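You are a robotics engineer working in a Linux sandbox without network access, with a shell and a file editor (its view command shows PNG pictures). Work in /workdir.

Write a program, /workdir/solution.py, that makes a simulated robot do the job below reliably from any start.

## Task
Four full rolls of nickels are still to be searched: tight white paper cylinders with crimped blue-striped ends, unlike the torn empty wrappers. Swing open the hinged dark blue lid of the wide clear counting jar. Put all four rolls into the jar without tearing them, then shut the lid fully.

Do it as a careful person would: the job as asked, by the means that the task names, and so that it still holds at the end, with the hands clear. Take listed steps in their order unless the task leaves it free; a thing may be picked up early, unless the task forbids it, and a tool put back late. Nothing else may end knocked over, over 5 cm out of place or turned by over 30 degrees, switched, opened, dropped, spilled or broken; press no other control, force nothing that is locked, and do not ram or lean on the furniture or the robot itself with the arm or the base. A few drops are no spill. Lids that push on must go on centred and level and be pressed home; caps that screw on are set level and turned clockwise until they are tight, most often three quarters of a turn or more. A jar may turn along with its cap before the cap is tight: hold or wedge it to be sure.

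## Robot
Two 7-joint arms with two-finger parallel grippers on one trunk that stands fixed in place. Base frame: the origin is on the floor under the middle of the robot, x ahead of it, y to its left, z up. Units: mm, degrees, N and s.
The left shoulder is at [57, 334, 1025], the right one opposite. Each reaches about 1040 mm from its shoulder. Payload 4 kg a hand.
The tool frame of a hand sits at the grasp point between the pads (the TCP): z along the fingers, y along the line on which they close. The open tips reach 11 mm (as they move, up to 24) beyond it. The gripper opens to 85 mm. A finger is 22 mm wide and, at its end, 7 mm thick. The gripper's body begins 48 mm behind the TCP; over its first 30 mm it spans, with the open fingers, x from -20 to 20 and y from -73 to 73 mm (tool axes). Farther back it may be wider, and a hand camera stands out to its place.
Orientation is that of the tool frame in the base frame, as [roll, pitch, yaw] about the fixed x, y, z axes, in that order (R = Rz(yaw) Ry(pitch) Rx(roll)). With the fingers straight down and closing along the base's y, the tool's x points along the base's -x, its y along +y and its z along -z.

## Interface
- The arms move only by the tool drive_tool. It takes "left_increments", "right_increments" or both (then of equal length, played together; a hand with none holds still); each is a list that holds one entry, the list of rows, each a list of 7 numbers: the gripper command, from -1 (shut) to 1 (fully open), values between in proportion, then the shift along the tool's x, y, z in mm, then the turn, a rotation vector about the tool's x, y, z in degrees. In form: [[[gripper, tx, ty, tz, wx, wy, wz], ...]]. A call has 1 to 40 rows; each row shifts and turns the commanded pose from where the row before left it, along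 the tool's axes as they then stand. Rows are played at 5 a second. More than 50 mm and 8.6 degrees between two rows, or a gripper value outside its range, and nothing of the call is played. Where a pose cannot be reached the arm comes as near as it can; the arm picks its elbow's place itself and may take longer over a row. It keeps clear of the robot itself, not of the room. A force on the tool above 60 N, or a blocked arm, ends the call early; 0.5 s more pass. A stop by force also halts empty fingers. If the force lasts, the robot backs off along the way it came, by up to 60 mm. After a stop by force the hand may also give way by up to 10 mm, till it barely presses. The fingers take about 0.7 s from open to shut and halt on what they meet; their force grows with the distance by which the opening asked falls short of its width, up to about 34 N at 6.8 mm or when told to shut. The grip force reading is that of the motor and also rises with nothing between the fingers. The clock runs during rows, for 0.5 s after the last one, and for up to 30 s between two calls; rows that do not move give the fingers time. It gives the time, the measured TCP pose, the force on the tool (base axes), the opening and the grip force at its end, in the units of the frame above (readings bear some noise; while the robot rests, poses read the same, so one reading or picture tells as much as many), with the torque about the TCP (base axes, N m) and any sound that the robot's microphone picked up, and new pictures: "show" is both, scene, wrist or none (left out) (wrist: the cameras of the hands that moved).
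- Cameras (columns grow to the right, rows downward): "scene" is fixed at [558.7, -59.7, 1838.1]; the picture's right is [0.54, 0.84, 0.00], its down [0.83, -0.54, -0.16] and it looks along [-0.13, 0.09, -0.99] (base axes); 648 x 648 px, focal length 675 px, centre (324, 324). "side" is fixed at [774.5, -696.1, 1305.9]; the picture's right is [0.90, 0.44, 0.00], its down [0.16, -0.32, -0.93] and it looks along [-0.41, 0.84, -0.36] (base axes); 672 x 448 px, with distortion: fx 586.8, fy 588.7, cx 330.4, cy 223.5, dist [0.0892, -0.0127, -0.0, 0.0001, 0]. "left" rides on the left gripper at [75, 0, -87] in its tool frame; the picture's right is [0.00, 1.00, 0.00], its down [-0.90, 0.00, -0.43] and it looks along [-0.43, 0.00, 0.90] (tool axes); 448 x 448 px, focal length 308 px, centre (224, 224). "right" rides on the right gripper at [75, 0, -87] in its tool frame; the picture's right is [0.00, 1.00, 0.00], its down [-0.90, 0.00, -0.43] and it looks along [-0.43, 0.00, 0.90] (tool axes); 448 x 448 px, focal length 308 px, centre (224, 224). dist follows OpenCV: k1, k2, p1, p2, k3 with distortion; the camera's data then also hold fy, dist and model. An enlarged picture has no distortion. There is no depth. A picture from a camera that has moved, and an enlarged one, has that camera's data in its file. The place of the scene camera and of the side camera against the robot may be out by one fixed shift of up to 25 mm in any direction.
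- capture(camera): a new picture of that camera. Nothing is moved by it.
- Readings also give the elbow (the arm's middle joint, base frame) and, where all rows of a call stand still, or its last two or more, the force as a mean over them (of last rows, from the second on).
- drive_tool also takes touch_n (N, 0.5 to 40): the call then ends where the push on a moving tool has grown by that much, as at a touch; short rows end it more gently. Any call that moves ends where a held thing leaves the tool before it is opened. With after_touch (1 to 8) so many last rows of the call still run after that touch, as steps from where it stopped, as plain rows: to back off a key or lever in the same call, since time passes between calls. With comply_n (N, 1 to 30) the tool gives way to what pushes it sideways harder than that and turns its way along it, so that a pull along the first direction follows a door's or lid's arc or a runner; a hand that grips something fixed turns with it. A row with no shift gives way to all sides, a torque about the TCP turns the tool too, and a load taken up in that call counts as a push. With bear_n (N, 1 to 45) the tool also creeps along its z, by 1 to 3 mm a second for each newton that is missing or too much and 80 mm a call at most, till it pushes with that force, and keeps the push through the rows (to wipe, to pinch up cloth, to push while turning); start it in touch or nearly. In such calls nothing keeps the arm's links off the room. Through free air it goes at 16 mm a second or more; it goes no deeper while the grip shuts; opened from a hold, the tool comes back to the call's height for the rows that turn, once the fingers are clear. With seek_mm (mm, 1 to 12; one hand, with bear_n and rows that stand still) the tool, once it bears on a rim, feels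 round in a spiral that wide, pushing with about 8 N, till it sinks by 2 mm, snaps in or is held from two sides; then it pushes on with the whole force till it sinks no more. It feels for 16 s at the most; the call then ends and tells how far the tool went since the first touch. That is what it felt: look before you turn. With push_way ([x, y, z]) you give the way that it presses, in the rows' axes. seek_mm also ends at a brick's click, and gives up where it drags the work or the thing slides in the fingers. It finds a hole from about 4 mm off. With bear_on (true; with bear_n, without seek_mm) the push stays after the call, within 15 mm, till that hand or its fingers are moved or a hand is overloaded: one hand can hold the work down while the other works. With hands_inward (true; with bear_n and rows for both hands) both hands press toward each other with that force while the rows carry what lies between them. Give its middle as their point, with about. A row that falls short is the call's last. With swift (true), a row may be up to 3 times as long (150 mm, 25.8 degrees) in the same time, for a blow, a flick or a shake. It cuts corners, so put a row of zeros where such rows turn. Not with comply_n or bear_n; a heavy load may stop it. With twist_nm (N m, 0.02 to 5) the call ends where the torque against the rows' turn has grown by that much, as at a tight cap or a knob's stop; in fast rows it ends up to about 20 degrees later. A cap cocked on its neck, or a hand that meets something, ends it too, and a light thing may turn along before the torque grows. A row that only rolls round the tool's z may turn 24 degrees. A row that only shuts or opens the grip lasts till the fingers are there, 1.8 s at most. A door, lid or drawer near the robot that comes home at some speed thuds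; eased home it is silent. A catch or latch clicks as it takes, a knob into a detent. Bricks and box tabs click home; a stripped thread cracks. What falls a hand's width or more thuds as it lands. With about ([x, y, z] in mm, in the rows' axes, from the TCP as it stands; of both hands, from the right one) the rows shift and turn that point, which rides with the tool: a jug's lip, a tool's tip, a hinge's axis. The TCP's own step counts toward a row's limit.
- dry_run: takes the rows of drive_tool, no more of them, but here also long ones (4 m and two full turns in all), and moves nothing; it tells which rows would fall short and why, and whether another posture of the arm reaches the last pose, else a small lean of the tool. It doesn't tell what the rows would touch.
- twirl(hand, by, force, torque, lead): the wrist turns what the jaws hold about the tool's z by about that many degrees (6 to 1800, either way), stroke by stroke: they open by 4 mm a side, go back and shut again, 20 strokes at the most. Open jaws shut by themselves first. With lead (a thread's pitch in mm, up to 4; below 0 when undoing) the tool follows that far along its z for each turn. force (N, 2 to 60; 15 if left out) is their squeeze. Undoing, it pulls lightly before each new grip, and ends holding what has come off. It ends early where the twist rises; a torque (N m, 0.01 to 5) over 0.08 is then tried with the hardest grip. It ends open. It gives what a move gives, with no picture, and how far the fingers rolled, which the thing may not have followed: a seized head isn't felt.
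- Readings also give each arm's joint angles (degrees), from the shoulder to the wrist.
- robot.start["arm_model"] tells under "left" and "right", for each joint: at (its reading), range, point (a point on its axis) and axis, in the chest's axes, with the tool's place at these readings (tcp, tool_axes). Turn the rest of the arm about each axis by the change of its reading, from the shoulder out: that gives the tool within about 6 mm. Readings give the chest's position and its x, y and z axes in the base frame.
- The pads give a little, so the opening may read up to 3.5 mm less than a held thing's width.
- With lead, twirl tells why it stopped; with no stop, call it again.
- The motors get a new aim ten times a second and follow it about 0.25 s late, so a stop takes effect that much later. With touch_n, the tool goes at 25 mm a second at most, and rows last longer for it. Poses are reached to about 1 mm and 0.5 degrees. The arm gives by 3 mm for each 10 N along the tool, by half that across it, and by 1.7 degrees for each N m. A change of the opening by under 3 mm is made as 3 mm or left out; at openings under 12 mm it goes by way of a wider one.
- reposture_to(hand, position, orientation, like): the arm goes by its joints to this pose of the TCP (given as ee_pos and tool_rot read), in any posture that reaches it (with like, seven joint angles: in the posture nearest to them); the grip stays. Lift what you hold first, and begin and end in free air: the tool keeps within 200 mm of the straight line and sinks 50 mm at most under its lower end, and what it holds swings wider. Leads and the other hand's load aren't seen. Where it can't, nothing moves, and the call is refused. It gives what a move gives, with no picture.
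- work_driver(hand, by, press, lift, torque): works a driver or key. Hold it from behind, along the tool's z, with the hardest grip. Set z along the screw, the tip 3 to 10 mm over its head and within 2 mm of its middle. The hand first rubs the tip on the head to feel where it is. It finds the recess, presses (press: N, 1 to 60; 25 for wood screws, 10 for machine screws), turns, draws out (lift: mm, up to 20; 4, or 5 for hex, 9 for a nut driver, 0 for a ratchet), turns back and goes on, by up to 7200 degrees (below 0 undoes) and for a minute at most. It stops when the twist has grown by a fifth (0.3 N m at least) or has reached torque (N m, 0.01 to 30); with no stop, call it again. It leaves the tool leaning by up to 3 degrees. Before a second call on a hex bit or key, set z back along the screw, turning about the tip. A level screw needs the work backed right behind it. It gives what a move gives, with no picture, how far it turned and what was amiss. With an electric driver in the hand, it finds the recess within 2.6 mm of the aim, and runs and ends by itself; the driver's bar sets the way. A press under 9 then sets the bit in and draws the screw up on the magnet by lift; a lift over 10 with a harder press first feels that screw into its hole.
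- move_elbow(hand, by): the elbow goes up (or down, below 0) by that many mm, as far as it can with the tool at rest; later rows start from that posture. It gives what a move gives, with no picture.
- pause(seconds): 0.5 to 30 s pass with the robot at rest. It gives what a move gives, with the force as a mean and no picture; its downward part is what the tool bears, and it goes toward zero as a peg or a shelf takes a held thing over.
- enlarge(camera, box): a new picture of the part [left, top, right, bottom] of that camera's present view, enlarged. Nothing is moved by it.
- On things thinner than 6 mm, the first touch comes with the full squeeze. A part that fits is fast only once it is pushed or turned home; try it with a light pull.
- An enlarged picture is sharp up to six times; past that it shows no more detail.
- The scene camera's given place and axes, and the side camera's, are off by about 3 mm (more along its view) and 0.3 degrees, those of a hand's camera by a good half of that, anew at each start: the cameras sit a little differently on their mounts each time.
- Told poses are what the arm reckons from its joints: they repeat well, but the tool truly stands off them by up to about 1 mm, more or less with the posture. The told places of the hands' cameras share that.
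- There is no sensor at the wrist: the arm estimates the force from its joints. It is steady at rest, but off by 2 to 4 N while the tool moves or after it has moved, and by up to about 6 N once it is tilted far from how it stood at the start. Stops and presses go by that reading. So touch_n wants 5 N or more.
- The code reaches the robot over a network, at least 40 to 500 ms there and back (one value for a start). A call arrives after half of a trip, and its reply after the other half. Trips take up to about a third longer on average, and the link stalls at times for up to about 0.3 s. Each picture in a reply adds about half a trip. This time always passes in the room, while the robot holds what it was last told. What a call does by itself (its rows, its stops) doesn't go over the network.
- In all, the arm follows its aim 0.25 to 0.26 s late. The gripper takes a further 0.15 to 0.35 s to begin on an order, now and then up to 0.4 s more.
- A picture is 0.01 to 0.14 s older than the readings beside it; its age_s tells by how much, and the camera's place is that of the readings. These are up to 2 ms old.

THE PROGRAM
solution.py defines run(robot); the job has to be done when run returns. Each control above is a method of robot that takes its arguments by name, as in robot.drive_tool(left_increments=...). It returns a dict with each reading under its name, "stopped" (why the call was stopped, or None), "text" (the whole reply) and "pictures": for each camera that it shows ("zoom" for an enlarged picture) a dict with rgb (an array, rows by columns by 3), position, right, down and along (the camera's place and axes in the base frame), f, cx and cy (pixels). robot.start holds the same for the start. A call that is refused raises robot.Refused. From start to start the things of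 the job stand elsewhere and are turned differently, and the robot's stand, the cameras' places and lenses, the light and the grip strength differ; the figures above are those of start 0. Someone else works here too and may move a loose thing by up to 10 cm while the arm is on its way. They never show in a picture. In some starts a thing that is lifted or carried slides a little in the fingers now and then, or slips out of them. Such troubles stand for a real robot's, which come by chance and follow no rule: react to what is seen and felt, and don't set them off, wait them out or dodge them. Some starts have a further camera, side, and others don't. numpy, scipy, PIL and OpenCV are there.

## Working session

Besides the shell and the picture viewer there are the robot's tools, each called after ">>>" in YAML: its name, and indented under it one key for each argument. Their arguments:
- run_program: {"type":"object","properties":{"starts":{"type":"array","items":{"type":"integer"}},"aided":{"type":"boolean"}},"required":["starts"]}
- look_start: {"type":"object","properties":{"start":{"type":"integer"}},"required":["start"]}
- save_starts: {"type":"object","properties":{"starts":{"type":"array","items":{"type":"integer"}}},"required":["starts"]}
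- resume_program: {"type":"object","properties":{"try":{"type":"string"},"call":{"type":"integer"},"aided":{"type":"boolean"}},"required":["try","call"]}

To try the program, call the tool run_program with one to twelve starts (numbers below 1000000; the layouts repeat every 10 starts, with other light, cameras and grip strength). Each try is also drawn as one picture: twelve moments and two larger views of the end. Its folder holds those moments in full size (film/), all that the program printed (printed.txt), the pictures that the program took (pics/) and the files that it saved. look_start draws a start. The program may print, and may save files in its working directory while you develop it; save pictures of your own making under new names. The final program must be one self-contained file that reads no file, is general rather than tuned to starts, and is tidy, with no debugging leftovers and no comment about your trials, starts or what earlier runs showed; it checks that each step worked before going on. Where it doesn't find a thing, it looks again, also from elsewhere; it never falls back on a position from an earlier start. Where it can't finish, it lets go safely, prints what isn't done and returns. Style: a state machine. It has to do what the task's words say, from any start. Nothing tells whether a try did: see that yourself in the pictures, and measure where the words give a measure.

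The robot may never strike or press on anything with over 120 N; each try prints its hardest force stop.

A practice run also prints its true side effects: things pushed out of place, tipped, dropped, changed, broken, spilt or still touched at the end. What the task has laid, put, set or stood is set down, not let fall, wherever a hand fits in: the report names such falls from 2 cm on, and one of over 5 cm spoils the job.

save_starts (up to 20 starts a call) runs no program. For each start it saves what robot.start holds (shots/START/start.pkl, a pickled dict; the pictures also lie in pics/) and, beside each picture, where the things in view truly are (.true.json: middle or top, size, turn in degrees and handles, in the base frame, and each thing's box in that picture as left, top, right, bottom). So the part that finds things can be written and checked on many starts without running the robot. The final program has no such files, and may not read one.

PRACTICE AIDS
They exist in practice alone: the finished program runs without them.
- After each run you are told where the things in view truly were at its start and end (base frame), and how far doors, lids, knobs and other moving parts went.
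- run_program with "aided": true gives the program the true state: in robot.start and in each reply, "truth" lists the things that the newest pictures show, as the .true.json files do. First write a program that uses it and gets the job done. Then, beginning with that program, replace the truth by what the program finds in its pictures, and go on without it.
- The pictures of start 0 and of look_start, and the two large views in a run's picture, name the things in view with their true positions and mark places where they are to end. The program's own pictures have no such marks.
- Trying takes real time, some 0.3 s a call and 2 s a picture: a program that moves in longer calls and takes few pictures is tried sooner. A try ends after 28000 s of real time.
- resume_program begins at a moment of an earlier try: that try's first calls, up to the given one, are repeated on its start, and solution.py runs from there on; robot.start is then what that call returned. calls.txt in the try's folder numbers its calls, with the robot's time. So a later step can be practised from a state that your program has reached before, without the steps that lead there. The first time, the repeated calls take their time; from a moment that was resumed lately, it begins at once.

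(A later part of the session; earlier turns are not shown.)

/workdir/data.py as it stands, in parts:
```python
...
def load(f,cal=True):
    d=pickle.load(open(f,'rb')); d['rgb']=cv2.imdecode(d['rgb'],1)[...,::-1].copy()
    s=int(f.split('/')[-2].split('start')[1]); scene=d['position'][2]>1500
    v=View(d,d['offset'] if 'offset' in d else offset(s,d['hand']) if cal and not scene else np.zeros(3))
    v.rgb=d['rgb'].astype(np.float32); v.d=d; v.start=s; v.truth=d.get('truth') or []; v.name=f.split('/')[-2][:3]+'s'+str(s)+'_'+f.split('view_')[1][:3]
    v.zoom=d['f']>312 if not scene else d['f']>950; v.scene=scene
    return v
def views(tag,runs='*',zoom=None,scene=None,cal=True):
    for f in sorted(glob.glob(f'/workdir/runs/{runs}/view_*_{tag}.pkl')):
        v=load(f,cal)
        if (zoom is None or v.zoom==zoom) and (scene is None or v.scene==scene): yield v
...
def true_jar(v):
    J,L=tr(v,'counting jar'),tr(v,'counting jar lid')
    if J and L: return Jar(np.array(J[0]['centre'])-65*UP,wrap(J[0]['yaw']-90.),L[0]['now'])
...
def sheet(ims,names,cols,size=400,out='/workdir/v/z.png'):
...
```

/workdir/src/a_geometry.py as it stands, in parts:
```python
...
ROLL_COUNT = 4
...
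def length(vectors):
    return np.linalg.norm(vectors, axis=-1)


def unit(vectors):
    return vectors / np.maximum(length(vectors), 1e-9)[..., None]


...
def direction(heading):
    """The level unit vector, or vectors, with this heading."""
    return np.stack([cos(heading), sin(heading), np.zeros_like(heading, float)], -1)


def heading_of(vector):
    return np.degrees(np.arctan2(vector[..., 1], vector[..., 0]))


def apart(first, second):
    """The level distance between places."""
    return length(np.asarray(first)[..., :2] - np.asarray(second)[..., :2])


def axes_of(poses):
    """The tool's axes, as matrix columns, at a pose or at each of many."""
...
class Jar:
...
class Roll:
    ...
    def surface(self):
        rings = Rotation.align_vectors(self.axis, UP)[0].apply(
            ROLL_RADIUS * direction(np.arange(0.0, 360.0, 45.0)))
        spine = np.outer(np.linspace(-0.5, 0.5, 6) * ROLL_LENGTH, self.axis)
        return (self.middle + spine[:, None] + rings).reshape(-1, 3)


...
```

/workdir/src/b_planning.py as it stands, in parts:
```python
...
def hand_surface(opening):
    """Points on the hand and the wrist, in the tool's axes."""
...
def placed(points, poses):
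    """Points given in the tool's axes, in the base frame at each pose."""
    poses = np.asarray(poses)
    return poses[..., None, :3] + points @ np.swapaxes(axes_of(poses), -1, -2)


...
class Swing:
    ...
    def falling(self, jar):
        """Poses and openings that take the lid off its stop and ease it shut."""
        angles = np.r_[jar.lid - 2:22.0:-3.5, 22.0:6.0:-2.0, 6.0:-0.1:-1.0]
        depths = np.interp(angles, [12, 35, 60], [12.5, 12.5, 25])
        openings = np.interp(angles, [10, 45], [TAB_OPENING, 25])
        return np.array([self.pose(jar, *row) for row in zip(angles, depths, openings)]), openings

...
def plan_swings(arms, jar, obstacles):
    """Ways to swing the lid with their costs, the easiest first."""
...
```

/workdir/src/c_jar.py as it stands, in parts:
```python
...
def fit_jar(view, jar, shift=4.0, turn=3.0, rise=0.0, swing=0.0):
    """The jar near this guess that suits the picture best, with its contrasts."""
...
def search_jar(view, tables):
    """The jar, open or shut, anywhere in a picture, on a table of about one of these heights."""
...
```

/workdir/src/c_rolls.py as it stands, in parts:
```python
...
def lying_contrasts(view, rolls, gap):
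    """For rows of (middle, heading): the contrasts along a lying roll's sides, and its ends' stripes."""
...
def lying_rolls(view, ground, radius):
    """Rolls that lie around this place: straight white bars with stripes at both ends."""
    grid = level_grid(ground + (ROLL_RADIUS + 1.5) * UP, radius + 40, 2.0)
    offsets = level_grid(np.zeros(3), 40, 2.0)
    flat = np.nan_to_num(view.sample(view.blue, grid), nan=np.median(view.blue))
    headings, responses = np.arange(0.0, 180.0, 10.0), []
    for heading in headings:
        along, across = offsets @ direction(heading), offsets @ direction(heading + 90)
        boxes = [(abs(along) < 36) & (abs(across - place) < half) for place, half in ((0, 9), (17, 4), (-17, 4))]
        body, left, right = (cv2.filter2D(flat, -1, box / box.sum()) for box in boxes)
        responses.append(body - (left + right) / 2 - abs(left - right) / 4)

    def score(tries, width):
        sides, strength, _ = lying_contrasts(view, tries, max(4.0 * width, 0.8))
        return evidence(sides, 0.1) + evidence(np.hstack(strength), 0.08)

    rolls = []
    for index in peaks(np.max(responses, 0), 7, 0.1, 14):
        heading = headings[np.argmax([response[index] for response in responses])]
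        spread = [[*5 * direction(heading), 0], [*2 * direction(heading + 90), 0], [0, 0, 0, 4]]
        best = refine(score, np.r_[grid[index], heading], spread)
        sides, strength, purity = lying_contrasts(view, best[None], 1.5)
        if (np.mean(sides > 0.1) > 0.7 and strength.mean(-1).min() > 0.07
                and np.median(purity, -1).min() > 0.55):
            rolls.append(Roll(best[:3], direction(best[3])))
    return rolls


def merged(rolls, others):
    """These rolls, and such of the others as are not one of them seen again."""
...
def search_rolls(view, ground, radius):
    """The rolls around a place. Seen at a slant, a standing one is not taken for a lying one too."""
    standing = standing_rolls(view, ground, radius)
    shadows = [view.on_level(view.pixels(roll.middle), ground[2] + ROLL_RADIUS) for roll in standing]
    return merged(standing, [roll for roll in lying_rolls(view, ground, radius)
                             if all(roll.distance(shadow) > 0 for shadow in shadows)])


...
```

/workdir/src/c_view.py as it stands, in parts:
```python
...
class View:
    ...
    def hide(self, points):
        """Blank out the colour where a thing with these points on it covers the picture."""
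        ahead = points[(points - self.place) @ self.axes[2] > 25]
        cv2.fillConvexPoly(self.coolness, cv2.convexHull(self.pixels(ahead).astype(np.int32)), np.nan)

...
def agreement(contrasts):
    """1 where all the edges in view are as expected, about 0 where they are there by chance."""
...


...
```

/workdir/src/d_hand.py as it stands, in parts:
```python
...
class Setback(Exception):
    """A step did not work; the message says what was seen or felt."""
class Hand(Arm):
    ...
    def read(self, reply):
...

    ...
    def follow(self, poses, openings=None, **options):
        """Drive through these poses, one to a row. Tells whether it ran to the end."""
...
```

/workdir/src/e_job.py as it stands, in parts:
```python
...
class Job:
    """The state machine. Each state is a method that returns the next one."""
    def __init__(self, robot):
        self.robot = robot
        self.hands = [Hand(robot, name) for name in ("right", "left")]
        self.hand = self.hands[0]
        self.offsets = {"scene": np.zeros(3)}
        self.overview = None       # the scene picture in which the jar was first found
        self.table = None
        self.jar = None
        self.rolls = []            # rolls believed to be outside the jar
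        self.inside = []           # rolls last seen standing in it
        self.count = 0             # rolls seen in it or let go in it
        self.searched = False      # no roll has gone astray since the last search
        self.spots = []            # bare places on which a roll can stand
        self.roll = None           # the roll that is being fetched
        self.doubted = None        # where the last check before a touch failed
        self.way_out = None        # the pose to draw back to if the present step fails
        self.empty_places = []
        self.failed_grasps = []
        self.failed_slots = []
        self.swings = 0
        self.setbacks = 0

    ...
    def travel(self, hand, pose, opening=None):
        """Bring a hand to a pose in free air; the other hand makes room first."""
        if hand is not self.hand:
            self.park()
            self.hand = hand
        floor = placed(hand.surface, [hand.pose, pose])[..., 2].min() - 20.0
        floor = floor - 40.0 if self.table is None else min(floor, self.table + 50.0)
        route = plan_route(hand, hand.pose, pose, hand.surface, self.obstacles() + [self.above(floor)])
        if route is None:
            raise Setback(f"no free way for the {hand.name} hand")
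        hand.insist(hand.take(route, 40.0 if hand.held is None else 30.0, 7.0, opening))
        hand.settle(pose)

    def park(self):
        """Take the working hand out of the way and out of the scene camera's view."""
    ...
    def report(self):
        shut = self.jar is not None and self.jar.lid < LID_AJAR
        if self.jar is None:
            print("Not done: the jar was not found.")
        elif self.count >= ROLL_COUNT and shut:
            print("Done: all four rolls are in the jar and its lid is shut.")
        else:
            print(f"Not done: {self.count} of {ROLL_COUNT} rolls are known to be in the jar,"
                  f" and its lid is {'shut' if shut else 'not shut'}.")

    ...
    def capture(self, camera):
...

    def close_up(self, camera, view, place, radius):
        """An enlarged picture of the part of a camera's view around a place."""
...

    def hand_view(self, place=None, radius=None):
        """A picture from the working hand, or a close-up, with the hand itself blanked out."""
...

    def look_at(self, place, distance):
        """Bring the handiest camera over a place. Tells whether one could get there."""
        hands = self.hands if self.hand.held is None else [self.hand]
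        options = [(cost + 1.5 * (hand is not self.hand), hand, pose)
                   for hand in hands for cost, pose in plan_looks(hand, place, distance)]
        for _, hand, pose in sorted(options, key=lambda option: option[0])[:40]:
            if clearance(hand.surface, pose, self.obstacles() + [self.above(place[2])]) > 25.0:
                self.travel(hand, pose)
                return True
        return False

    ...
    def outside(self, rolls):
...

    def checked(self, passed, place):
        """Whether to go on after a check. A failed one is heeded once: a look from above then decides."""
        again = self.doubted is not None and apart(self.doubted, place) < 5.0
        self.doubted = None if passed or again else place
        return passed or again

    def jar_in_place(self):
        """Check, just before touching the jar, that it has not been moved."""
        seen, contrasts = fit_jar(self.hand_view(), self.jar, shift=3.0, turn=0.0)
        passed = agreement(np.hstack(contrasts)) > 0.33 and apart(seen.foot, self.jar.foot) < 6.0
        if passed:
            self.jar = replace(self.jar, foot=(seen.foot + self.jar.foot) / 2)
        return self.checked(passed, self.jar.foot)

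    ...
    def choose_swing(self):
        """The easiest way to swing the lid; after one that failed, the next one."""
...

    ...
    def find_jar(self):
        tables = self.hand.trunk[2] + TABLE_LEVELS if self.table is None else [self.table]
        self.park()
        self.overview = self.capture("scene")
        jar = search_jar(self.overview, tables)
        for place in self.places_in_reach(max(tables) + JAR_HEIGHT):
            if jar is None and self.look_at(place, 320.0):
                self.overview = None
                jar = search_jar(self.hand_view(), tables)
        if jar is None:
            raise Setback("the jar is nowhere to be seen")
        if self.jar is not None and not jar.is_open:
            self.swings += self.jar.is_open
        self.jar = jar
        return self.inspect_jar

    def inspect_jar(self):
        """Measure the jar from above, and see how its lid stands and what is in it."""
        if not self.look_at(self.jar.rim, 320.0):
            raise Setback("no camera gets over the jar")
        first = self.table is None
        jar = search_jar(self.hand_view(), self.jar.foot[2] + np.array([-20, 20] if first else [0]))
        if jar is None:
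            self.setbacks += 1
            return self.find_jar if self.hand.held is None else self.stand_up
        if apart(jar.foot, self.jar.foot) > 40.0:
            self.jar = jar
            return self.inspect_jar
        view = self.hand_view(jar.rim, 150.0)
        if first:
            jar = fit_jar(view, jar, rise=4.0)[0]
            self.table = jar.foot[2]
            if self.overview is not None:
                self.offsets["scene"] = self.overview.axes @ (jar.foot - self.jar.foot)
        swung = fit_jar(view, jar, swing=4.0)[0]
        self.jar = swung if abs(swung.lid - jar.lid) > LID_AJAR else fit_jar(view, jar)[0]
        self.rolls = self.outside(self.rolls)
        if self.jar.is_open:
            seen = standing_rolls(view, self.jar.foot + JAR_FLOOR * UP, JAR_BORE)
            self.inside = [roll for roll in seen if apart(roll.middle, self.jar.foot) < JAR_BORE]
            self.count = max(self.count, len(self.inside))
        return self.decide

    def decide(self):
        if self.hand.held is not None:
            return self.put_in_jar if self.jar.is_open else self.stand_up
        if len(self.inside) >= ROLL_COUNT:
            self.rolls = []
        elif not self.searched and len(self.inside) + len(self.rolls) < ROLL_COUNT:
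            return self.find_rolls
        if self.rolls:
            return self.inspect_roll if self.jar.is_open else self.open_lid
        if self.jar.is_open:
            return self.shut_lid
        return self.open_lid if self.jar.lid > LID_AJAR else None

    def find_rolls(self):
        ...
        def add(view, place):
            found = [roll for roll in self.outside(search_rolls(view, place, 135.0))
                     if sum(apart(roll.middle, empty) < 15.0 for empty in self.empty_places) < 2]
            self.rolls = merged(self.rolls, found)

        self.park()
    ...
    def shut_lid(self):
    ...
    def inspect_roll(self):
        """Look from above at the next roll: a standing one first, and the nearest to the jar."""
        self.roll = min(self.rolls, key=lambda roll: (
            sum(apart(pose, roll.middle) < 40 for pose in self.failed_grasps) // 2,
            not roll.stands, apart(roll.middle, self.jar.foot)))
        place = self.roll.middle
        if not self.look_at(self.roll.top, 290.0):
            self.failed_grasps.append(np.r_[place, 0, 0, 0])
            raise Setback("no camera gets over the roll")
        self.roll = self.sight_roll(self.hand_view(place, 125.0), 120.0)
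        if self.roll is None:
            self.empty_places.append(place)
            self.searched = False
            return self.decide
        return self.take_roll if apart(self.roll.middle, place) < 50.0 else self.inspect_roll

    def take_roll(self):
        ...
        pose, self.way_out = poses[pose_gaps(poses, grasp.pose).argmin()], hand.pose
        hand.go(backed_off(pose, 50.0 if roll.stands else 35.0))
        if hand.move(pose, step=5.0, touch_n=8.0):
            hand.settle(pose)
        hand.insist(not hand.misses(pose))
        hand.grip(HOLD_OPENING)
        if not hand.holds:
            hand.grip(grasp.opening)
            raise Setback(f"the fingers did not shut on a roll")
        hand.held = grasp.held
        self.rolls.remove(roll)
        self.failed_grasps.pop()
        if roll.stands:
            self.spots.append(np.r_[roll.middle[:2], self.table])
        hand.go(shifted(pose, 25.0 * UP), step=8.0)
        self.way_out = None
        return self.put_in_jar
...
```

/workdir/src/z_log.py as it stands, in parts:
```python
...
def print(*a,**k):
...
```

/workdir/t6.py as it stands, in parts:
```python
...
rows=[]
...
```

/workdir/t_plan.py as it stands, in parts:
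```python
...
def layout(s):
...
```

```bash
cd /workdir; grep -n "heard" src/z_truth.py; for s in 20 21 22 23 24 25 26 27 28 29 31 32; do echo "$s $(grep -B1 '> shut_lid' runs/015_start$s/log.txt | grep jar | tail -1) $(grep -A3 '> shut_lid' runs/015_start$s/log.txt | grep -c HEARD) $(grep -A4 '> shut_lid' runs/015_start$s/log.txt | grep '> inspect_jar' | tail -1)"; done
cat > src/z_thud.py <<'E'
exec(open('/workdir/src/z_log.py').read()) if False else None
E
cat > src/z_thud.py <<'E'

import builtins
np.set_printoptions(suppress=True,precision=1,linewidth=200)
def run(robot):
    job=Job(robot)
    for h in job.hands: job.offsets[h.name]=np.zeros(3)
    job.jar=Jar(np.array([448.5,-129.3,761.2]),176.2,110.); job.table=761.2; job.hand=job.hands[1]
    job.jar_in_place=lambda: True
    def swing_lid(poses,openings):
        s=job.hand; n=len(poses)
        cuts=[0,3,6,9,14,20,n-15,n-11,n-7,n-5,n-3,n-2,n-1,n]
        angles = np.r_[110 - 2:22.0:-3.5, 22.0:6.0:-2.0, 6.0:-0.1:-1.0]
        for a,b in zip(cuts[:-1],cuts[1:]):
            d=robot.drive_tool; txt=[]
            class R:
                def drive_tool(_,**k):
                    r=robot.drive_tool(**k); txt.append('heard' in r['text']); return r
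            s.robot=R(); s.follow(poses[a:b],openings[a:b]); s.robot=robot
            T=robot.capture(camera='scene')['truth']
            if not any(t['name']=='counting jar lid' for t in T): T=T+robot.capture(camera=s.name)['truth']
            print(angles[b-1],txt,[(t['centre'][:2],t['yaw'],t['tilt']) for t in T if t['name']=='counting jar'][:1],[t['now'] for t in T if t['name']=='counting jar lid'][:1],s.width)
    job.swing_lid=swing_lid
    job.confirm_swing=lambda w:None
    s=job.choose_swing(); print(s.arm.name,s.ramp,s.last,s.skew,s.last_skew,s.side)
    job.shut_lid()
E
./build.sh z_thud.py; cat build.sh
```

```text
13:            if 'heard' in r['text']: print('   HEARD', s.n, r['text'][r['text'].find('heard'):][:60].split('\n')[0])
20    jar [ 448.5 -129.3  761.2] 176.2 110.0 in 4 4 err [ 0.5 -1.3  1.2] tilt 0 [0, 0, 0, 0] 1 > inspect_jar 283 522 r
21    jar [ 444.4 -138.5  759.8] 107.3 110.0 in 4 4 err [ 0.4 -0.5 -0.2] tilt 0 [0, 0, 0, 0] 0 > inspect_jar 175 346 r
22    jar [ 454.4 -255.7  760.4] -12.5 110.0 in 4 4 err [ 0.4 -0.7  0.4] tilt 0 [0, 0, 0, 0] 1 > inspect_jar 208 416 l
23    jar [408.2 -87.4 759.6] 276.4 110.0 in 4 4 err [ 0.2 -0.4 -0.4] tilt 0 [0, 0, 0, 0] 0 > inspect_jar 201 482 r
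24    jar [ 454.5 -233.2  759.2] 236.0 110.0 in 4 4 err [-0.5  1.8 -0.8] tilt 0 [0, 0, 0, 0] 1 > inspect_jar 169 342 r
25    jar [486.7 -32.6 759.2] 74.8 110.0 in 4 4 err [-0.3 -0.6 -0.8] tilt 0 [0, 0, 0, 0] 0 > inspect_jar 198 463 l
26  0 > inspect_jar 410 699 l
27    jar [506.6 -68.4 760.6] 27.9 110.0 in 4 4 err [-0.4 -1.4  0.6] tilt 0 [0, 0, 0, 0] 0 > inspect_jar 186 377 l
28    jar [ 535.5 -218.2  760.2] 83.0 110.0 in 4 4 err [-0.5  0.8  0.2] tilt 0 [0, 0, 0, 0] 1 > inspect_jar 177 379 r
29    jar [487.7 -17.9 759.8] 122.2 110.0 in 4 4 err [-1.3  1.1 -0.2] tilt 0 [0, 0, 0, 0] 1 > inspect_jar 203 384 r
31    jar [ 444.3 -137.9  759.1] 108.2 110.0 in 4 4 err [ 0.3  0.1 -0.9] tilt 0 [0, 0, 0, 0] 0 > inspect_jar 189 408 r
32    jar [ 456.1 -254.2  759.9] 349.4 110.0 in 4 4 err [ 1.1  0.8 -0.1] tilt 0 [0, 0, 0, 0] 1 > inspect_jar 187 380 l
1513 ../solution.py
#!/bin/bash
cd /workdir/src && cat a_geometry.py b_planning.py c_view.py c_jar.py c_rolls.py d_hand.py e_job.py "$@" > ../solution.py && python -m py_compile ../solution.py && wc -l ../solution.py
```

>>> resume_program:
  try: "015_start20"
  call: 272
  aided: true

```text
start 20: the program ran to its end; ended at 533 s after 35 calls; force stops 0; side effects: none; picture: runs/016_start20/film.png
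truly, at the start (base frame, mm): counting jar lid middle [447.0, -128.0, 897.0], turned to -0.0 degrees (shut 0.0, open 110.0); nickel roll middle [710.0, 81.0, 774.0], turned -90.0 degrees; counting jar middle [448.0, -128.0, 825.0], turned -95.0 degrees; nickel roll middle [715.0, 191.0, 774.0], turned -90.0 degrees; nickel roll middle [580.0, 80.0, 800.0], turned -90.0 degrees; nickel roll middle [580.0, 200.0, 800.0], turned -90.0 degrees; jar reset button middle [478.0, -131.0, 904.0], slid to -0.0 (shut 0.0, open 2.0); crimped wrapper end middle [580.0, 200.0, 833.0], turned -90.0 degrees; crimped wrapper end middle [580.0, 80.0, 833.0], turned -90.0 degrees
truly, at the end (base frame, mm): counting jar lid middle [447.0, -128.0, 897.0], turned to -0.0 degrees (shut 0.0, open 110.0); nickel roll middle [467.0, -112.0, 804.0], turned -147.0 degrees; counting jar middle [448.0, -128.0, 825.0], turned -94.0 degrees; nickel roll middle [432.0, -142.0, 804.0], turned 45.0 degrees; nickel roll middle [433.0, -111.0, 804.0], turned -45.0 degrees; nickel roll middle [463.0, -144.0, 804.0], turned 150.0 degrees; left coin feeler middle [449.0, -117.0, 895.0], slid to -0.0 (shut 0.0, open 5.0); right coin feeler middle [447.0, -140.0, 895.0], slid to -0.0 (shut 0.0, open 5.0); crimped wrapper end middle [433.0, -111.0, 837.0], turned -45.0 degrees; jar reset button middle [478.0, -131.0, 904.0], slid to -0.0 (shut 0.0, open 2.0); crimped wrapper end middle [432.0, -142.0, 837.0], turned 45.0 degrees; crimped wrapper end middle [467.0, -112.0, 837.0], turned -147.0 degrees; crimped wrapper end middle [463.0, -144.0, 837.0], turned 150.0 degrees
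truly, parts that move: counting jar lid turns from 0 (shut) to 110 (open) degrees: -0 at the start, -0 to 110 on the way, -0 at the end; jar reset button slides from 0 (shut) to 2 (open) mm: -0 at the start, -0 to -0 on the way, -0 at the end; small loupe lens turns from 0 (shut) to -170 (open) degrees: -0 at the start, -0 to -0 on the way, -0 at the end; right coin feeler slides from 0 (shut) to 5 (open) mm: -0 at the start, -0 to -0 on the way, -0 at the end; left coin feeler slides from 0 (shut) to 5 (open) mm: -0 at the start, -0 to -0 on the way, -0 at the end
right 35 90 -60 0 1
101.0 [False] [([448.0, -128.0], -94.0, 0)] [104.2] 24.9
90.5 [False] [([448.0, -128.0], -94.0, 0)] [94.3] 24.9
80.0 [False] [([448.0, -128.0], -94.0, 0)] [84.4] 24.9
62.5 [False] [([448.0, -128.0], -94.0, 0)] [62.6] 24.9
41.5 [False] [([448.0, -128.0], -94.0, 0)] [41.9] 24.9
24.0 [False] [([448.0, -128.0], -94.0, 0)] [24.3] 33.2
16.0 [False] [([448.0, -128.0], -94.0, 0)] [16.1] 36.1
8.0 [False] [([448.0, -128.0], -94.0, 0)] [7.9] 39.2
5.0 [False] [([448.0, -128.0], -94.0, 0)] [5.1] 39.2
3.0 [False] [([448.0, -128.0], -94.0, 0)] [2.6] 39.2
2.0 [False] [([448.0, -128.0], -94.0, 0)] [2.2] 39.2
1.0 [False] [([448.0, -128.0], -94.0, 0)] [1.0] 39.2
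0.0 [True] [([448.0, -128.0], -94.0, 0)] [-0.0] 39.2
```

```bash
cd /workdir; sed -i 's/angles = np.r_\[jar.lid - 2:22.0:-3.5, 22.0:6.0:-2.0, 6.0:-0.1:-1.0\]/angles = np.r_[jar.lid - 2:22.0:-3.5, 22.0:6.0:-2.0, 6.0:3.0:-1.0, 3.0:-1.6:-0.3]/' src/b_planning.py; grep -n "jar.lid - 2" src/b_planning.py
python - <<'E'
s=open('/workdir/src/z_thud.py').read()
s=s.replace("cuts=[0,3,6,9,14,20,n-15,n-11,n-7,n-5,n-3,n-2,n-1,n]","cuts=[0,n-16,n]").replace("np.r_[110 - 2:22.0:-3.5, 22.0:6.0:-2.0, 6.0:-0.1:-1.0]","np.r_[108:22.0:-3.5, 22.0:6.0:-2.0, 6.0:3.0:-1.0, 3.0:-1.6:-0.3]")
open('/workdir/src/z_thud.py','w').write(s)
E
./build.sh z_thud.py
```

```text
205:        angles = np.r_[jar.lid - 2:22.0:-3.5, 22.0:6.0:-2.0, 6.0:3.0:-1.0, 3.0:-1.6:-0.3]
1513 ../solution.py
```

>>> resume_program:
  try: "015_start20"
  call: 272
  aided: true

```text
start 20: the program ran to its end; ended at 525 s after 13 calls; force stops 0; side effects: none; picture: runs/017_start20/film.png
truly, at the start (base frame, mm): counting jar lid middle [447.0, -128.0, 897.0], turned to -0.0 degrees (shut 0.0, open 110.0); nickel roll middle [710.0, 81.0, 774.0], turned -90.0 degrees; counting jar middle [448.0, -128.0, 825.0], turned -95.0 degrees; nickel roll middle [715.0, 191.0, 774.0], turned -90.0 degrees; nickel roll middle [580.0, 80.0, 800.0], turned -90.0 degrees; nickel roll middle [580.0, 200.0, 800.0], turned -90.0 degrees; jar reset button middle [478.0, -131.0, 904.0], slid to -0.0 (shut 0.0, open 2.0); crimped wrapper end middle [580.0, 200.0, 833.0], turned -90.0 degrees; crimped wrapper end middle [580.0, 80.0, 833.0], turned -90.0 degrees
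truly, at the end (base frame, mm): counting jar lid middle [447.0, -128.0, 897.0], turned to -0.0 degrees (shut 0.0, open 110.0); nickel roll middle [467.0, -112.0, 804.0], turned -147.0 degrees; counting jar middle [448.0, -128.0, 825.0], turned -94.0 degrees; nickel roll middle [432.0, -142.0, 804.0], turned 45.0 degrees; nickel roll middle [433.0, -111.0, 804.0], turned -45.0 degrees; nickel roll middle [463.0, -144.0, 804.0], turned 150.0 degrees; left coin feeler middle [449.0, -117.0, 895.0], slid to -0.0 (shut 0.0, open 5.0); right coin feeler middle [447.0, -140.0, 895.0], slid to -0.0 (shut 0.0, open 5.0); crimped wrapper end middle [433.0, -111.0, 837.0], turned -45.0 degrees; jar reset button middle [478.0, -131.0, 904.0], slid to -0.0 (shut 0.0, open 2.0); crimped wrapper end middle [432.0, -142.0, 837.0], turned 45.0 degrees; crimped wrapper end middle [467.0, -112.0, 837.0], turned -147.0 degrees; crimped wrapper end middle [462.0, -144.0, 837.0], turned 150.0 degrees
truly, parts that move: counting jar lid turns from 0 (shut) to 110 (open) degrees: -0 at the start, -0 to 110 on the way, -0 at the end; jar reset button slides from 0 (shut) to 2 (open) mm: -0 at the start, -0 to -0 on the way, -0 at the end; right coin feeler slides from 0 (shut) to 5 (open) mm: -0 at the start, -0 to -0 on the way, -0 at the end; left coin feeler slides from 0 (shut) to 5 (open) mm: -0 at the start, -0 to -0 on the way, -0 at the end
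right 35 90 -60 0 1
4.0 [False] [([448.0, -128.0], -94.0, 0)] [4.3] 39.2
-1.4999999999999973 [False] [([448.0, -128.0], -94.0, 0)] [-0.0] 39.2
```

```bash
cd /workdir; cat > t8.py <<'E'
exec(open('data.py').read())
ims=[];names=[];rows=[]
for tag in('open_lid','shut_lid','put_in_jar'):
  for v in views(tag,'01[45]*'):
    j=true_jar(v)
    if j is None: 
        continue
    d=v.d
    pts=hand_surface(d['width']); pts=pts[(pts[:,2]>-75)&(abs(pts[:,0])<21)]
    for side in(-1,1): v.hide(placed(pts[side*pts[:,1]>0],d['pose']))
    if d['held'] is not None:
        ax=axes_of(d['pose']); v.hide(Roll(d['pose'][:3]+ax@d['held'][0],ax@d['held'][1]).surface())
    s,c=fit_jar(v,j,shift=3.,turn=0.)
    a=agreement(np.hstack(c))
    neg=[]
    for h in range(0,360,60):
        for m in (15,40,90):
            jj=replace(j,foot=j.foot+m*direction(h)); s2,c2=fit_jar(v,jj,shift=3.,turn=0.)
            if apart(s2.foot,jj.foot)<6: neg.append(agreement(np.hstack(c2)))
    rows.append((a,v.name,tag,(s.foot-j.foot).round(1),np.isfinite(np.hstack(c)).mean().round(2),round(max(neg,default=0),2),v.rgb.astype(np.uint8)))
rows.sort(key=lambda r:r[0])
for r in rows[:10]: print(round(r[0],2),*r[1:6])
print(len(rows),'neg',sorted([(r[5],r[2],r[1]) for r in rows])[-10:])
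print('err',sorted([(round(float(length(r[3])),1),r[2],r[1]) for r in rows])[-8:])
sheet([r[6] for r in rows[:6]],[r[1]+r[2] for r in rows[:6]],3,400)
E
timeout 570 python t8.py
```

```text
0.37 015s20_276 shut_lid [ 0.7 -1.4  0. ] 0.98 0.29
0.4 015s27_179 shut_lid [-0.8 -0.7  0. ] 0.75 0.23
0.4 015s25_192 shut_lid [-1.2 -0.7  0. ] 0.74 0.25
0.41 015s21_169 shut_lid [ 0.2 -1.4  0. ] 0.99 0.2
0.41 014s10_181 shut_lid [1.9 0.5 0. ] 1.0 0.28
0.42 014s13_161 put_in_jar [1.2 0.9 0. ] 0.48 0.21
0.42 015s31_104 put_in_jar [0.7 0.7 0. ] 0.54 0.33
0.43 015s22_190 put_in_jar [ 0.3 -0.6  0. ] 0.5 0.16
0.44 015s28_172 shut_lid [-0.4 -0.4  0. ] 0.76 0.36
0.45 015s28_050 put_in_jar [-1.   0.9  0. ] 0.53 0.23
84 neg [(np.float32(0.34), 'put_in_jar', '015s29_051'), (np.float64(0.36), 'shut_lid', '015s28_172'), (np.float32(0.37), 'put_in_jar', '015s25_179'), (np.float32(0.38), 'shut_lid', '015s29_196'), (np.float64(0.39), 'put_in_jar', '015s24_150'), (np.float64(0.39), 'put_in_jar', '015s31_170'), (np.float64(0.4), 'put_in_jar', '015s21_115'), (np.float64(0.44), 'put_in_jar', '015s27_120'), (np.float64(0.45), 'put_in_jar', '015s28_116'), (np.float64(0.49), 'put_in_jar', '015s29_142')]
err [(3.1, 'put_in_jar', '015s26_313'), (3.2, 'open_lid', '014s13_022'), (3.5, 'shut_lid', '015s32_174'), (3.8, 'open_lid', '015s20_023'), (3.9, 'shut_lid', '015s32_180'), (4.1, 'open_lid', '015s32_019'), (4.7, 'shut_lid', '015s22_201'), (6.1, 'open_lid', '015s22_021')]
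```

View /workdir/v/z.png

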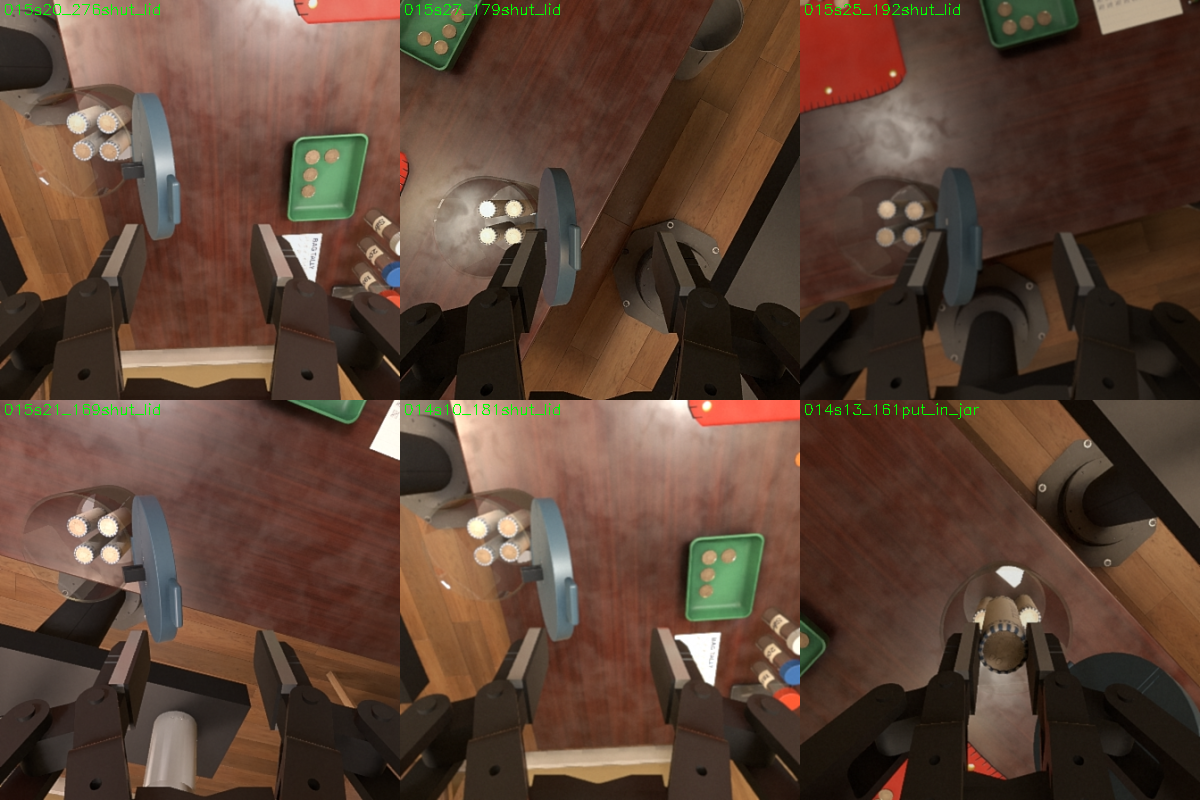

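```bash
cd /workdir; cat > t9.py <<'E'
import pickle,glob,sys,numpy as np
for run in sorted(glob.glob('runs/'+sys.argv[1])):
    last={}; out=[]; seen=[]
    for f in sorted(glob.glob(run+'/view_*.pkl')):
        d=pickle.load(open(f,'rb')); T=d.get('truth') or []
        for t in T:
            c=np.array(t['centre'])
            if t['name']=='counting jar':
                if 'j' in last and np.linalg.norm(c-last['j'])>3: out.append(('JAR',f.split('view_')[1][:-4],last['j'].tolist(),c.tolist()))
                last['j']=c
            if t['name']=='nickel roll' and c[2]<803 and not any(np.linalg.norm(c-s)<3 for s in seen):
                seen.append(c)
                if d['call']>8: out.append((f.split('view_')[1][:-4],c.tolist(),t['tilt']))
    print(run[5:],*out,sep=' ')
E
python t9.py '015*' | cut -c1-420
```

```text
015_start20 ('202_inspect_roll', [648.0, 153.0, 800.0], 0) ('248_inspect_roll', [726.0, 134.0, 802.0], 0)
015_start21 ('101_inspect_roll', [603.0, -60.0, 800.0], 0) ('147_inspect_roll', [603.0, 61.0, 800.0], 0)
015_start22 ('110_inspect_roll', [597.0, 6.0, 800.0], 0) ('176_inspect_roll', [595.0, 145.0, 800.0], 0)
015_start23 ('099_inspect_jar', [607.0, 31.0, 774.0], 90) ('122_inspect_roll', [525.0, 113.0, 800.0], 0) ('167_inspect_roll', [547.0, 113.0, 800.0], 0)
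015_start24 ('095_inspect_roll', [595.0, 7.0, 800.0], 0) ('137_inspect_roll', [595.0, 68.0, 800.0], 0)
015_start25 ('103_inspect_roll', [647.0, 50.0, 800.0], 0) ('119_inspect_jar', [606.0, 19.0, 800.0], 0) ('167_inspect_roll', [648.0, 109.0, 800.0], 0)
015_start26 ('195_inspect_jar', [579.0, 91.0, 771.0], 90) ('299_inspect_roll', [577.0, 76.0, 800.0], 0)
015_start27 ('106_inspect_roll', [644.0, 50.0, 800.0], 0) ('154_inspect_roll', [645.0, 114.0, 800.0], 0)
015_start28 ('105_inspect_roll', [596.0, 0.0, 800.0], 0) ('146_inspect_roll', [596.0, 121.0, 800.0], 0)
015_start29 ('127_inspect_roll', [608.0, 42.0, 800.0], 0) ('171_inspect_roll', [609.0, 162.0, 800.0], 0)
015_start31 ('092_inspect_roll', [606.0, -59.0, 800.0], 0) ('133_inspect_jar', [639.0, 92.0, 774.0], 94) ('158_inspect_roll', [606.0, 40.0, 800.0], 0)
015_start32 ('105_inspect_roll', [594.0, 64.0, 800.0], 0) ('147_inspect_roll', [594.0, 123.0, 800.0], 0)
```

```bash
cd /workdir; python - <<'E'
import re
def sub(f,a,b):
    s=open(f).read(); assert s.count(a)==1,(f,a,s.count(a)); open(f,'w').write(s.replace(a,b))
sub('src/c_rolls.py','''        sides, strength, purity = lying_contrasts(view, best[None], 1.5)
        if (np.mean(sides > 0.1) > 0.7 and strength.mean(-1).min() > 0.07
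                and np.median(purity, -1).min() > 0.55):
''','''        sides, _, purity = lying_contrasts(view, best[None], 1.5)
        ends = np.median(purity, -1)
        if np.mean(sides > 0.1) > 0.7 and ends.min() > 0.5 and ends.mean() > 0.66:
''')
J='src/e_job.py'
sub(J,'''        self.overview = None       # the scene picture in which the jar was first found
''','')
sub(J,'''        self.overview = self.capture("scene")
        jar = search_jar(self.overview, tables)
''','''        jar = search_jar(self.capture("scene"), tables)
''')
sub(J,'''                self.overview = None
''','')
sub(J,'''        if self.jar is not None and not jar.is_open:
            self.swings += self.jar.is_open
''','')
sub(J,'''            if self.overview is not None:
                self.offsets["scene"] = self.overview.axes @ (jar.foot - self.jar.foot)
''','')
sub(J,'''    def look_at(self, place, distance):
        """Bring the handiest camera over a place. Tells whether one could get there."""
        hands = self.hands if self.hand.held is None else [self.hand]
        options = [(cost + 1.5 * (hand is not self.hand), hand, pose)
''','''    def overview(self):
        """A picture of the scene camera, which is calibrated on the jar as a hand has measured it."""
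        self.park()
        view = self.capture("scene")
        seen = search_jar(self.close_up("scene", view, self.jar.rim, 170.0), self.table + np.array([-20, 20]))
        if seen is not None and length(self.jar.foot - seen.foot) < 45.0:
            view.place += self.jar.foot - seen.foot
            self.offsets["scene"] += view.axes @ (self.jar.foot - seen.foot)
        return view

    def look_at(self, place, distance, change_hands=False):
        """Bring the handiest camera over a place. Tells whether one could get there."""
        hands = self.hands if self.hand.held is None else [self.hand]
        options = [(cost + (-3.0 if change_hands else 1.5) * (hand is not self.hand), hand, pose)
''')
sub(J,'''        self.park()
        scene, self.rolls = self.capture("scene"), []
''','''        scene, self.rolls = self.overview(), []
''')
sub(J,'''            found = [roll for roll in self.outside(search_rolls(view, place, 135.0))
                     if sum(apart(roll.middle, empty) < 15.0 for empty in self.empty_places) < 2]
            self.rolls = merged(self.rolls, found)
''','''            found = self.outside(search_rolls(view, place, 135.0))
            self.rolls = merged(self.rolls, [roll for roll in found if self.vain_looks(roll.middle) < 3])
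''')
sub(J,'''    def checked(self, passed, place):
''','''    def vain_looks(self, place):
        return sum(apart(place, empty) < 15.0 for empty in self.empty_places)

    def checked(self, passed, place):
''')
sub(J,'''        if not self.look_at(self.roll.top, 290.0):
''','''        if not self.look_at(self.roll.top, 290.0, change_hands=self.vain_looks(place) > 0):
''')
sub(J,'''        seen, contrasts = fit_jar(self.hand_view(), self.jar, shift=3.0, turn=0.0)
        passed = agreement(np.hstack(contrasts)) > 0.33 and apart(seen.foot, self.jar.foot) < 6.0
        if passed:
            self.jar = replace(self.jar, foot=(seen.foot + self.jar.foot) / 2)
''','''        view = self.hand_view()
        seen, contrasts = fit_jar(view, self.jar, shift=3.0, turn=0.0)
        sight, miss = unit(self.jar.rim - view.place), seen.foot - self.jar.foot
        miss -= (miss @ sight) * sight
        passed = agreement(np.hstack(contrasts)) > 0.33 and length(miss) < 5.0
        if passed:
            self.jar = replace(self.jar, foot=self.jar.foot + miss * [0.5, 0.5, 0.0])
''')
sub(J,'raise Setback(f"the fingers did not shut on a roll")','raise Setback("the fingers did not shut on a roll")')
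sub(J,"elif self.count >= ROLL_COUNT and shut:","elif self.count >= ROLL_COUNT and not self.rolls and shut:")
E
./build.sh z_log.py; cat t_plan2.py | head -60
```

```text
1549 ../solution.py
exec(open('t_plan.py').read().split("if __name__")[0])
for a in arms: a.pose=a.rest.copy()
for s in range(10):
    jar,rolls=layout(s); jar.lid=110.; inside=[]; print('==',s,jar.foot,jar.heading)
    rolls.sort(key=lambda r:not r.stands); spots=[r.middle*[1,1,0]+760*UP for r in rolls if r.stands]
    for i,roll in enumerate(rolls):
        t=time.time()
        obs=[jar.distance]+[r.distance for r in rolls[i+1:]]
        if not roll.stands:
            o=[]
            for a in arms:
                for h in SIDE_GRIPS:
                    g=plan_grasp(a,h,roll,obs,760.); c,p=plan_standing(a,h,spots,obs,760.)
                    o.append((g.cost+c+(0.1*SIDE_GRIPS.index(h) if h in SIDE_GRIPS else 0),g,c,p))
            c,g,c2,p=min(o,key=lambda x:x[0]); print('  relay',g.arm.name,SIDE_GRIPS.index(g.held),g.pose.round(),round(g.cost,2),g.opening,p.round(),round(c2,2))
            roll=Roll(placed(g.held.middle[None],p)[0],UP)
        o=[]
        for a in arms:
            for h in END_GRIPS:
                g=plan_grasp(a,h,roll,obs,760.); c,p=plan_deposit(a,h,jar,inside)
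                o.append((g.cost+c+(0.1*SIDE_GRIPS.index(h) if h in SIDE_GRIPS else 0),g,c,p))
        c,g,c2,p=min(o,key=lambda x:x[0])
        m=placed(g.held.middle[None],p)[0]
        print('  ',g.arm.name,END_GRIPS.index(g.held),g.pose.round(),round(g.cost,2),g.opening,'->',p.round(),round(c2,2),'fall',round(m[2]-803.5,1),'slot',round(apart(m,jar.foot),1),round(wrap(heading_of(m-jar.foot)-jar.heading)),'wall',clearance(hand_surface(28),p,[jar.wall_distance]).round(1),'lid',clearance(hand_surface(28),p,[jar.lid_distance]).round(1),round(time.time()-t,1))
        inside.append(standing_roll(np.r_[m[:2],764]))
```

```bash
cd /workdir; cat t_plan.py | head -30; cat > t10.py <<'E'
exec(open('t_plan.py').read().split("if __name__")[0])
for s in range(10):
    jar,rolls=layout(s); print(s,jar.foot,round(jar.heading),[(r.middle[:2].tolist(),'S' if r.stands else round(float(heading_of(r.axis)))) for r in rolls])
for a in arms: a.pose=a.rest.copy()
table=lambda p:p[...,2]-760
for x in (380,440,500,560,600):
  for y in (-300,-150,0):
    o=[]
    for h in range(0,360,30):
        jar=Jar(np.array([x,y,760.]),float(h),0.)
        s=plan_swings(arms,jar,[table])
        o.append('%4.1f'%s[0][0] if s else '  --')
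    print(x,y,*o,flush=True)
E
timeout 570 python t10.py
```

```text
import pickle,time,json,glob,numpy as np
exec(open('src/a_geometry.py').read()+open('src/b_planning.py').read())
st=pickle.load(open('shots/0/start.pkl','rb'))
arms=[Arm(n,st) for n in('left','right')]
for a in arms: print(a.shoulder,a.upper,a.fore,a.hand,a.sense, a.strain(a.rest), a.joints(a.rest)[1].round())
print(len(hand_surface(23)))
for p,r,q in (([403.1,-124.1,1009.7],[160.2,-0.1,85.4],[35.2,5.7,-7.0,111.3,19.4,50.7,32.5]),([555.1,-137.1,1011.3],[-169.9,0.1,85.4],[16.2,39.9,-5.9,56.1,-0.5,93.3,64.3]),([333.3,-119.0,957.9],[-179.8,35.1,175.4],[43.7,5.9,-24.7,132.4,54.9,45.6,66.2])):
    R=Rotation.from_euler('xyz',r,degrees=True).as_matrix(); P=pose_of(np.array(p),R)
    print(np.abs(axes_of(P)-R).max(),arms[1].joints(P)[1].round(1),q)
def layout(s):
    th={}
    for f in glob.glob(f'shots/{s}/pics/*.true.json'):
        for t in json.load(open(f))['things']: th[(t['name'],tuple(t['centre']))]=t
    J=[t for k,t in th.items() if k[0]=='counting jar'][0]
    jar=Jar(np.array(J['centre'])-65*UP,J['yaw']-90,0.)
    rolls=[Roll(np.array(t['centre']),UP if t['tilt']<45 else direction(0.)) for k,t in th.items() if k[0]=='nickel roll']
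    return jar,rolls
if __name__=='__main__':
  for s in range(10):
    jar,rolls=layout(s); t=time.time()
    o=plan_swings(arms,jar,[r.distance for r in rolls]+[lambda p:p[...,2]-760])
    w=o[0][1]; print(s,jar.foot,round(jar.heading),len(o),w.arm.name,w.ramp,w.last,w.skew,w.last_skew,w.side,'strain',w.arm.strain(w.rising(jar)[0]).max().round(2),round(time.time()-t,2))
  rng=np.random.default_rng(0); bad=0
  for k in range(80):
    jar=Jar(np.array([rng.uniform(380,640),rng.uniform(-350,80),760]),rng.uniform(0,360),0.)
    o=plan_swings(arms,jar,[lambda p:p[...,2]-760])
    if len(o)<3: print(jar,len(o))
[  60.066  329.988 1024.9  ] 420.8289928418925 314.4393485625067 309.50021001609224 -1.0 0.0 [-33.   8.   0.  78.   0.  94.  33.]
[  59.934 -330.012 1024.9  ] 420.7782076137409 314.470656350317 309.50021001609224 1.0 0.0 [-33.   8.   0.  78.  -0.  94.  33.]
247
6.106226635438361e-16 [ 41.9   5.5   0.  111.5  18.5  50.5  33.3] [35.2, 5.7, -7.0, 111.3, 19.4, 50.7, 32.5]
4.718447854656915e-16 [19.  39.6  0.  56.4 -3.9 93.3 66.5] [16.2, 39.9, -5.9, 56.1, -0.5, 93.3, 64.3]
1.6653345369377348e-16 [ 67.    4.7   0.  133.1  52.7  43.4  68.4] [43.7, 5.9, -24.7, 132.4, 54.9, 45.6, 66.2]
0 [ 448. -128.  760.] -185 [([710.0, 81.0], 0), ([715.0, 191.0], 0), ([580.0, 80.0], 'S'), ([580.0, 200.0], 'S')]
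1 [ 444. -138.  760.] -252 [([660.0, -19.0], 0), ([665.0, 91.0], 0), ([530.0, -20.0], 'S'), ([530.0, 100.0], 'S')]
2 [ 456. -255.  760.] -11 [([660.0, 31.0], 0), ([665.0, 141.0], 0), ([530.0, 30.0], 'S'), ([530.0, 150.0], 'S')]
3 [408. -87. 760.] -84 [([610.0, 31.0], 0), ([615.0, 141.0], 0), ([480.0, 30.0], 'S'), ([480.0, 150.0], 'S')]
4 [ 455. -235.  760.] -123 [([660.0, -19.0], 0), ([665.0, 91.0], 0), ([530.0, -20.0], 'S'), ([530.0, 100.0], 'S')]
5 [487. -32. 760.] 75 [([710.0, 31.0], 0), ([715.0, 141.0], 0), ([580.0, 30.0], 'S'), ([580.0, 150.0], 'S')]
6 [ 520. -187.  760.] 40 [([660.0, -19.0], 0), ([665.0, 91.0], 0), ([530.0, -20.0], 'S'), ([530.0, 100.0], 'S')]
7 [507. -67. 760.] 28 [([710.0, 31.0], 0), ([715.0, 141.0], 0), ([580.0, 30.0], 'S'), ([580.0, 150.0], 'S')]
8 [ 536. -218.  760.] 83 [([660.0, 31.0], 0), ([665.0, 141.0], 0), ([530.0, 30.0], 'S'), ([530.0, 150.0], 'S')]
9 [488. -19. 760.] -236 [([660.0, 81.0], 0), ([665.0, 191.0], 0), ([530.0, 80.0], 'S'), ([530.0, 200.0], 'S')]
380 -300  1.2  0.1  0.6  0.0  0.2  0.9  1.1  0.2  0.1  0.0  0.4  1.2
380 -150  0.6  0.5  0.2  0.5  0.3  0.9  3.0  0.2  0.4  0.1  0.0  0.5
380 0  0.7  0.6  0.0  0.3  0.9  1.0  1.7  1.0  0.9  0.3  0.0  0.6
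440 -300  0.7  0.4  0.3  0.0  0.4  1.1  1.1  0.2  0.2  0.0  0.2  1.2
440 -150  0.6  0.1  0.1  0.1  0.0  0.8  2.0  0.9  0.5  0.0  0.1  0.3
440 0  0.7  0.2  0.0  0.0  0.5  0.8  1.3  0.8  0.5  0.0  0.0  0.2
500 -300  1.1  0.8  0.4  0.1  0.0  0.7  0.7  0.5  0.0  0.0  0.1  0.9
500 -150  0.7  0.3  0.1  0.1  0.0  0.5  1.3  0.8  0.5  0.0  0.1  0.7
500 0  0.7  0.3  0.0  0.4  0.1  0.3  2.0  0.3  0.1  0.4  0.0  0.3
560 -300  1.8  0.6  0.7  0.1  0.0  0.6  0.8  0.8  0.0  0.0  0.3  0.8
560 -150  0.9  2.9  0.1  0.1  0.0  0.6  0.9  0.2  1.0  0.0  0.1  0.4
560 0  0.9  0.9  0.1  0.5  0.1  2.4  1.1  2.4  0.1  0.5  0.1  0.9
600 -300   --  1.0  0.6  0.1  0.1  1.7   --  0.7  0.4  0.1  0.4  0.9
600 -150  1.6  1.1  0.5  0.1  0.1  1.2  0.8  1.7  1.3  0.1  0.1  0.6
600 0  1.2  0.7  0.1  0.3  0.1  0.8  0.9  0.8  0.1  0.3  0.1  0.7
```

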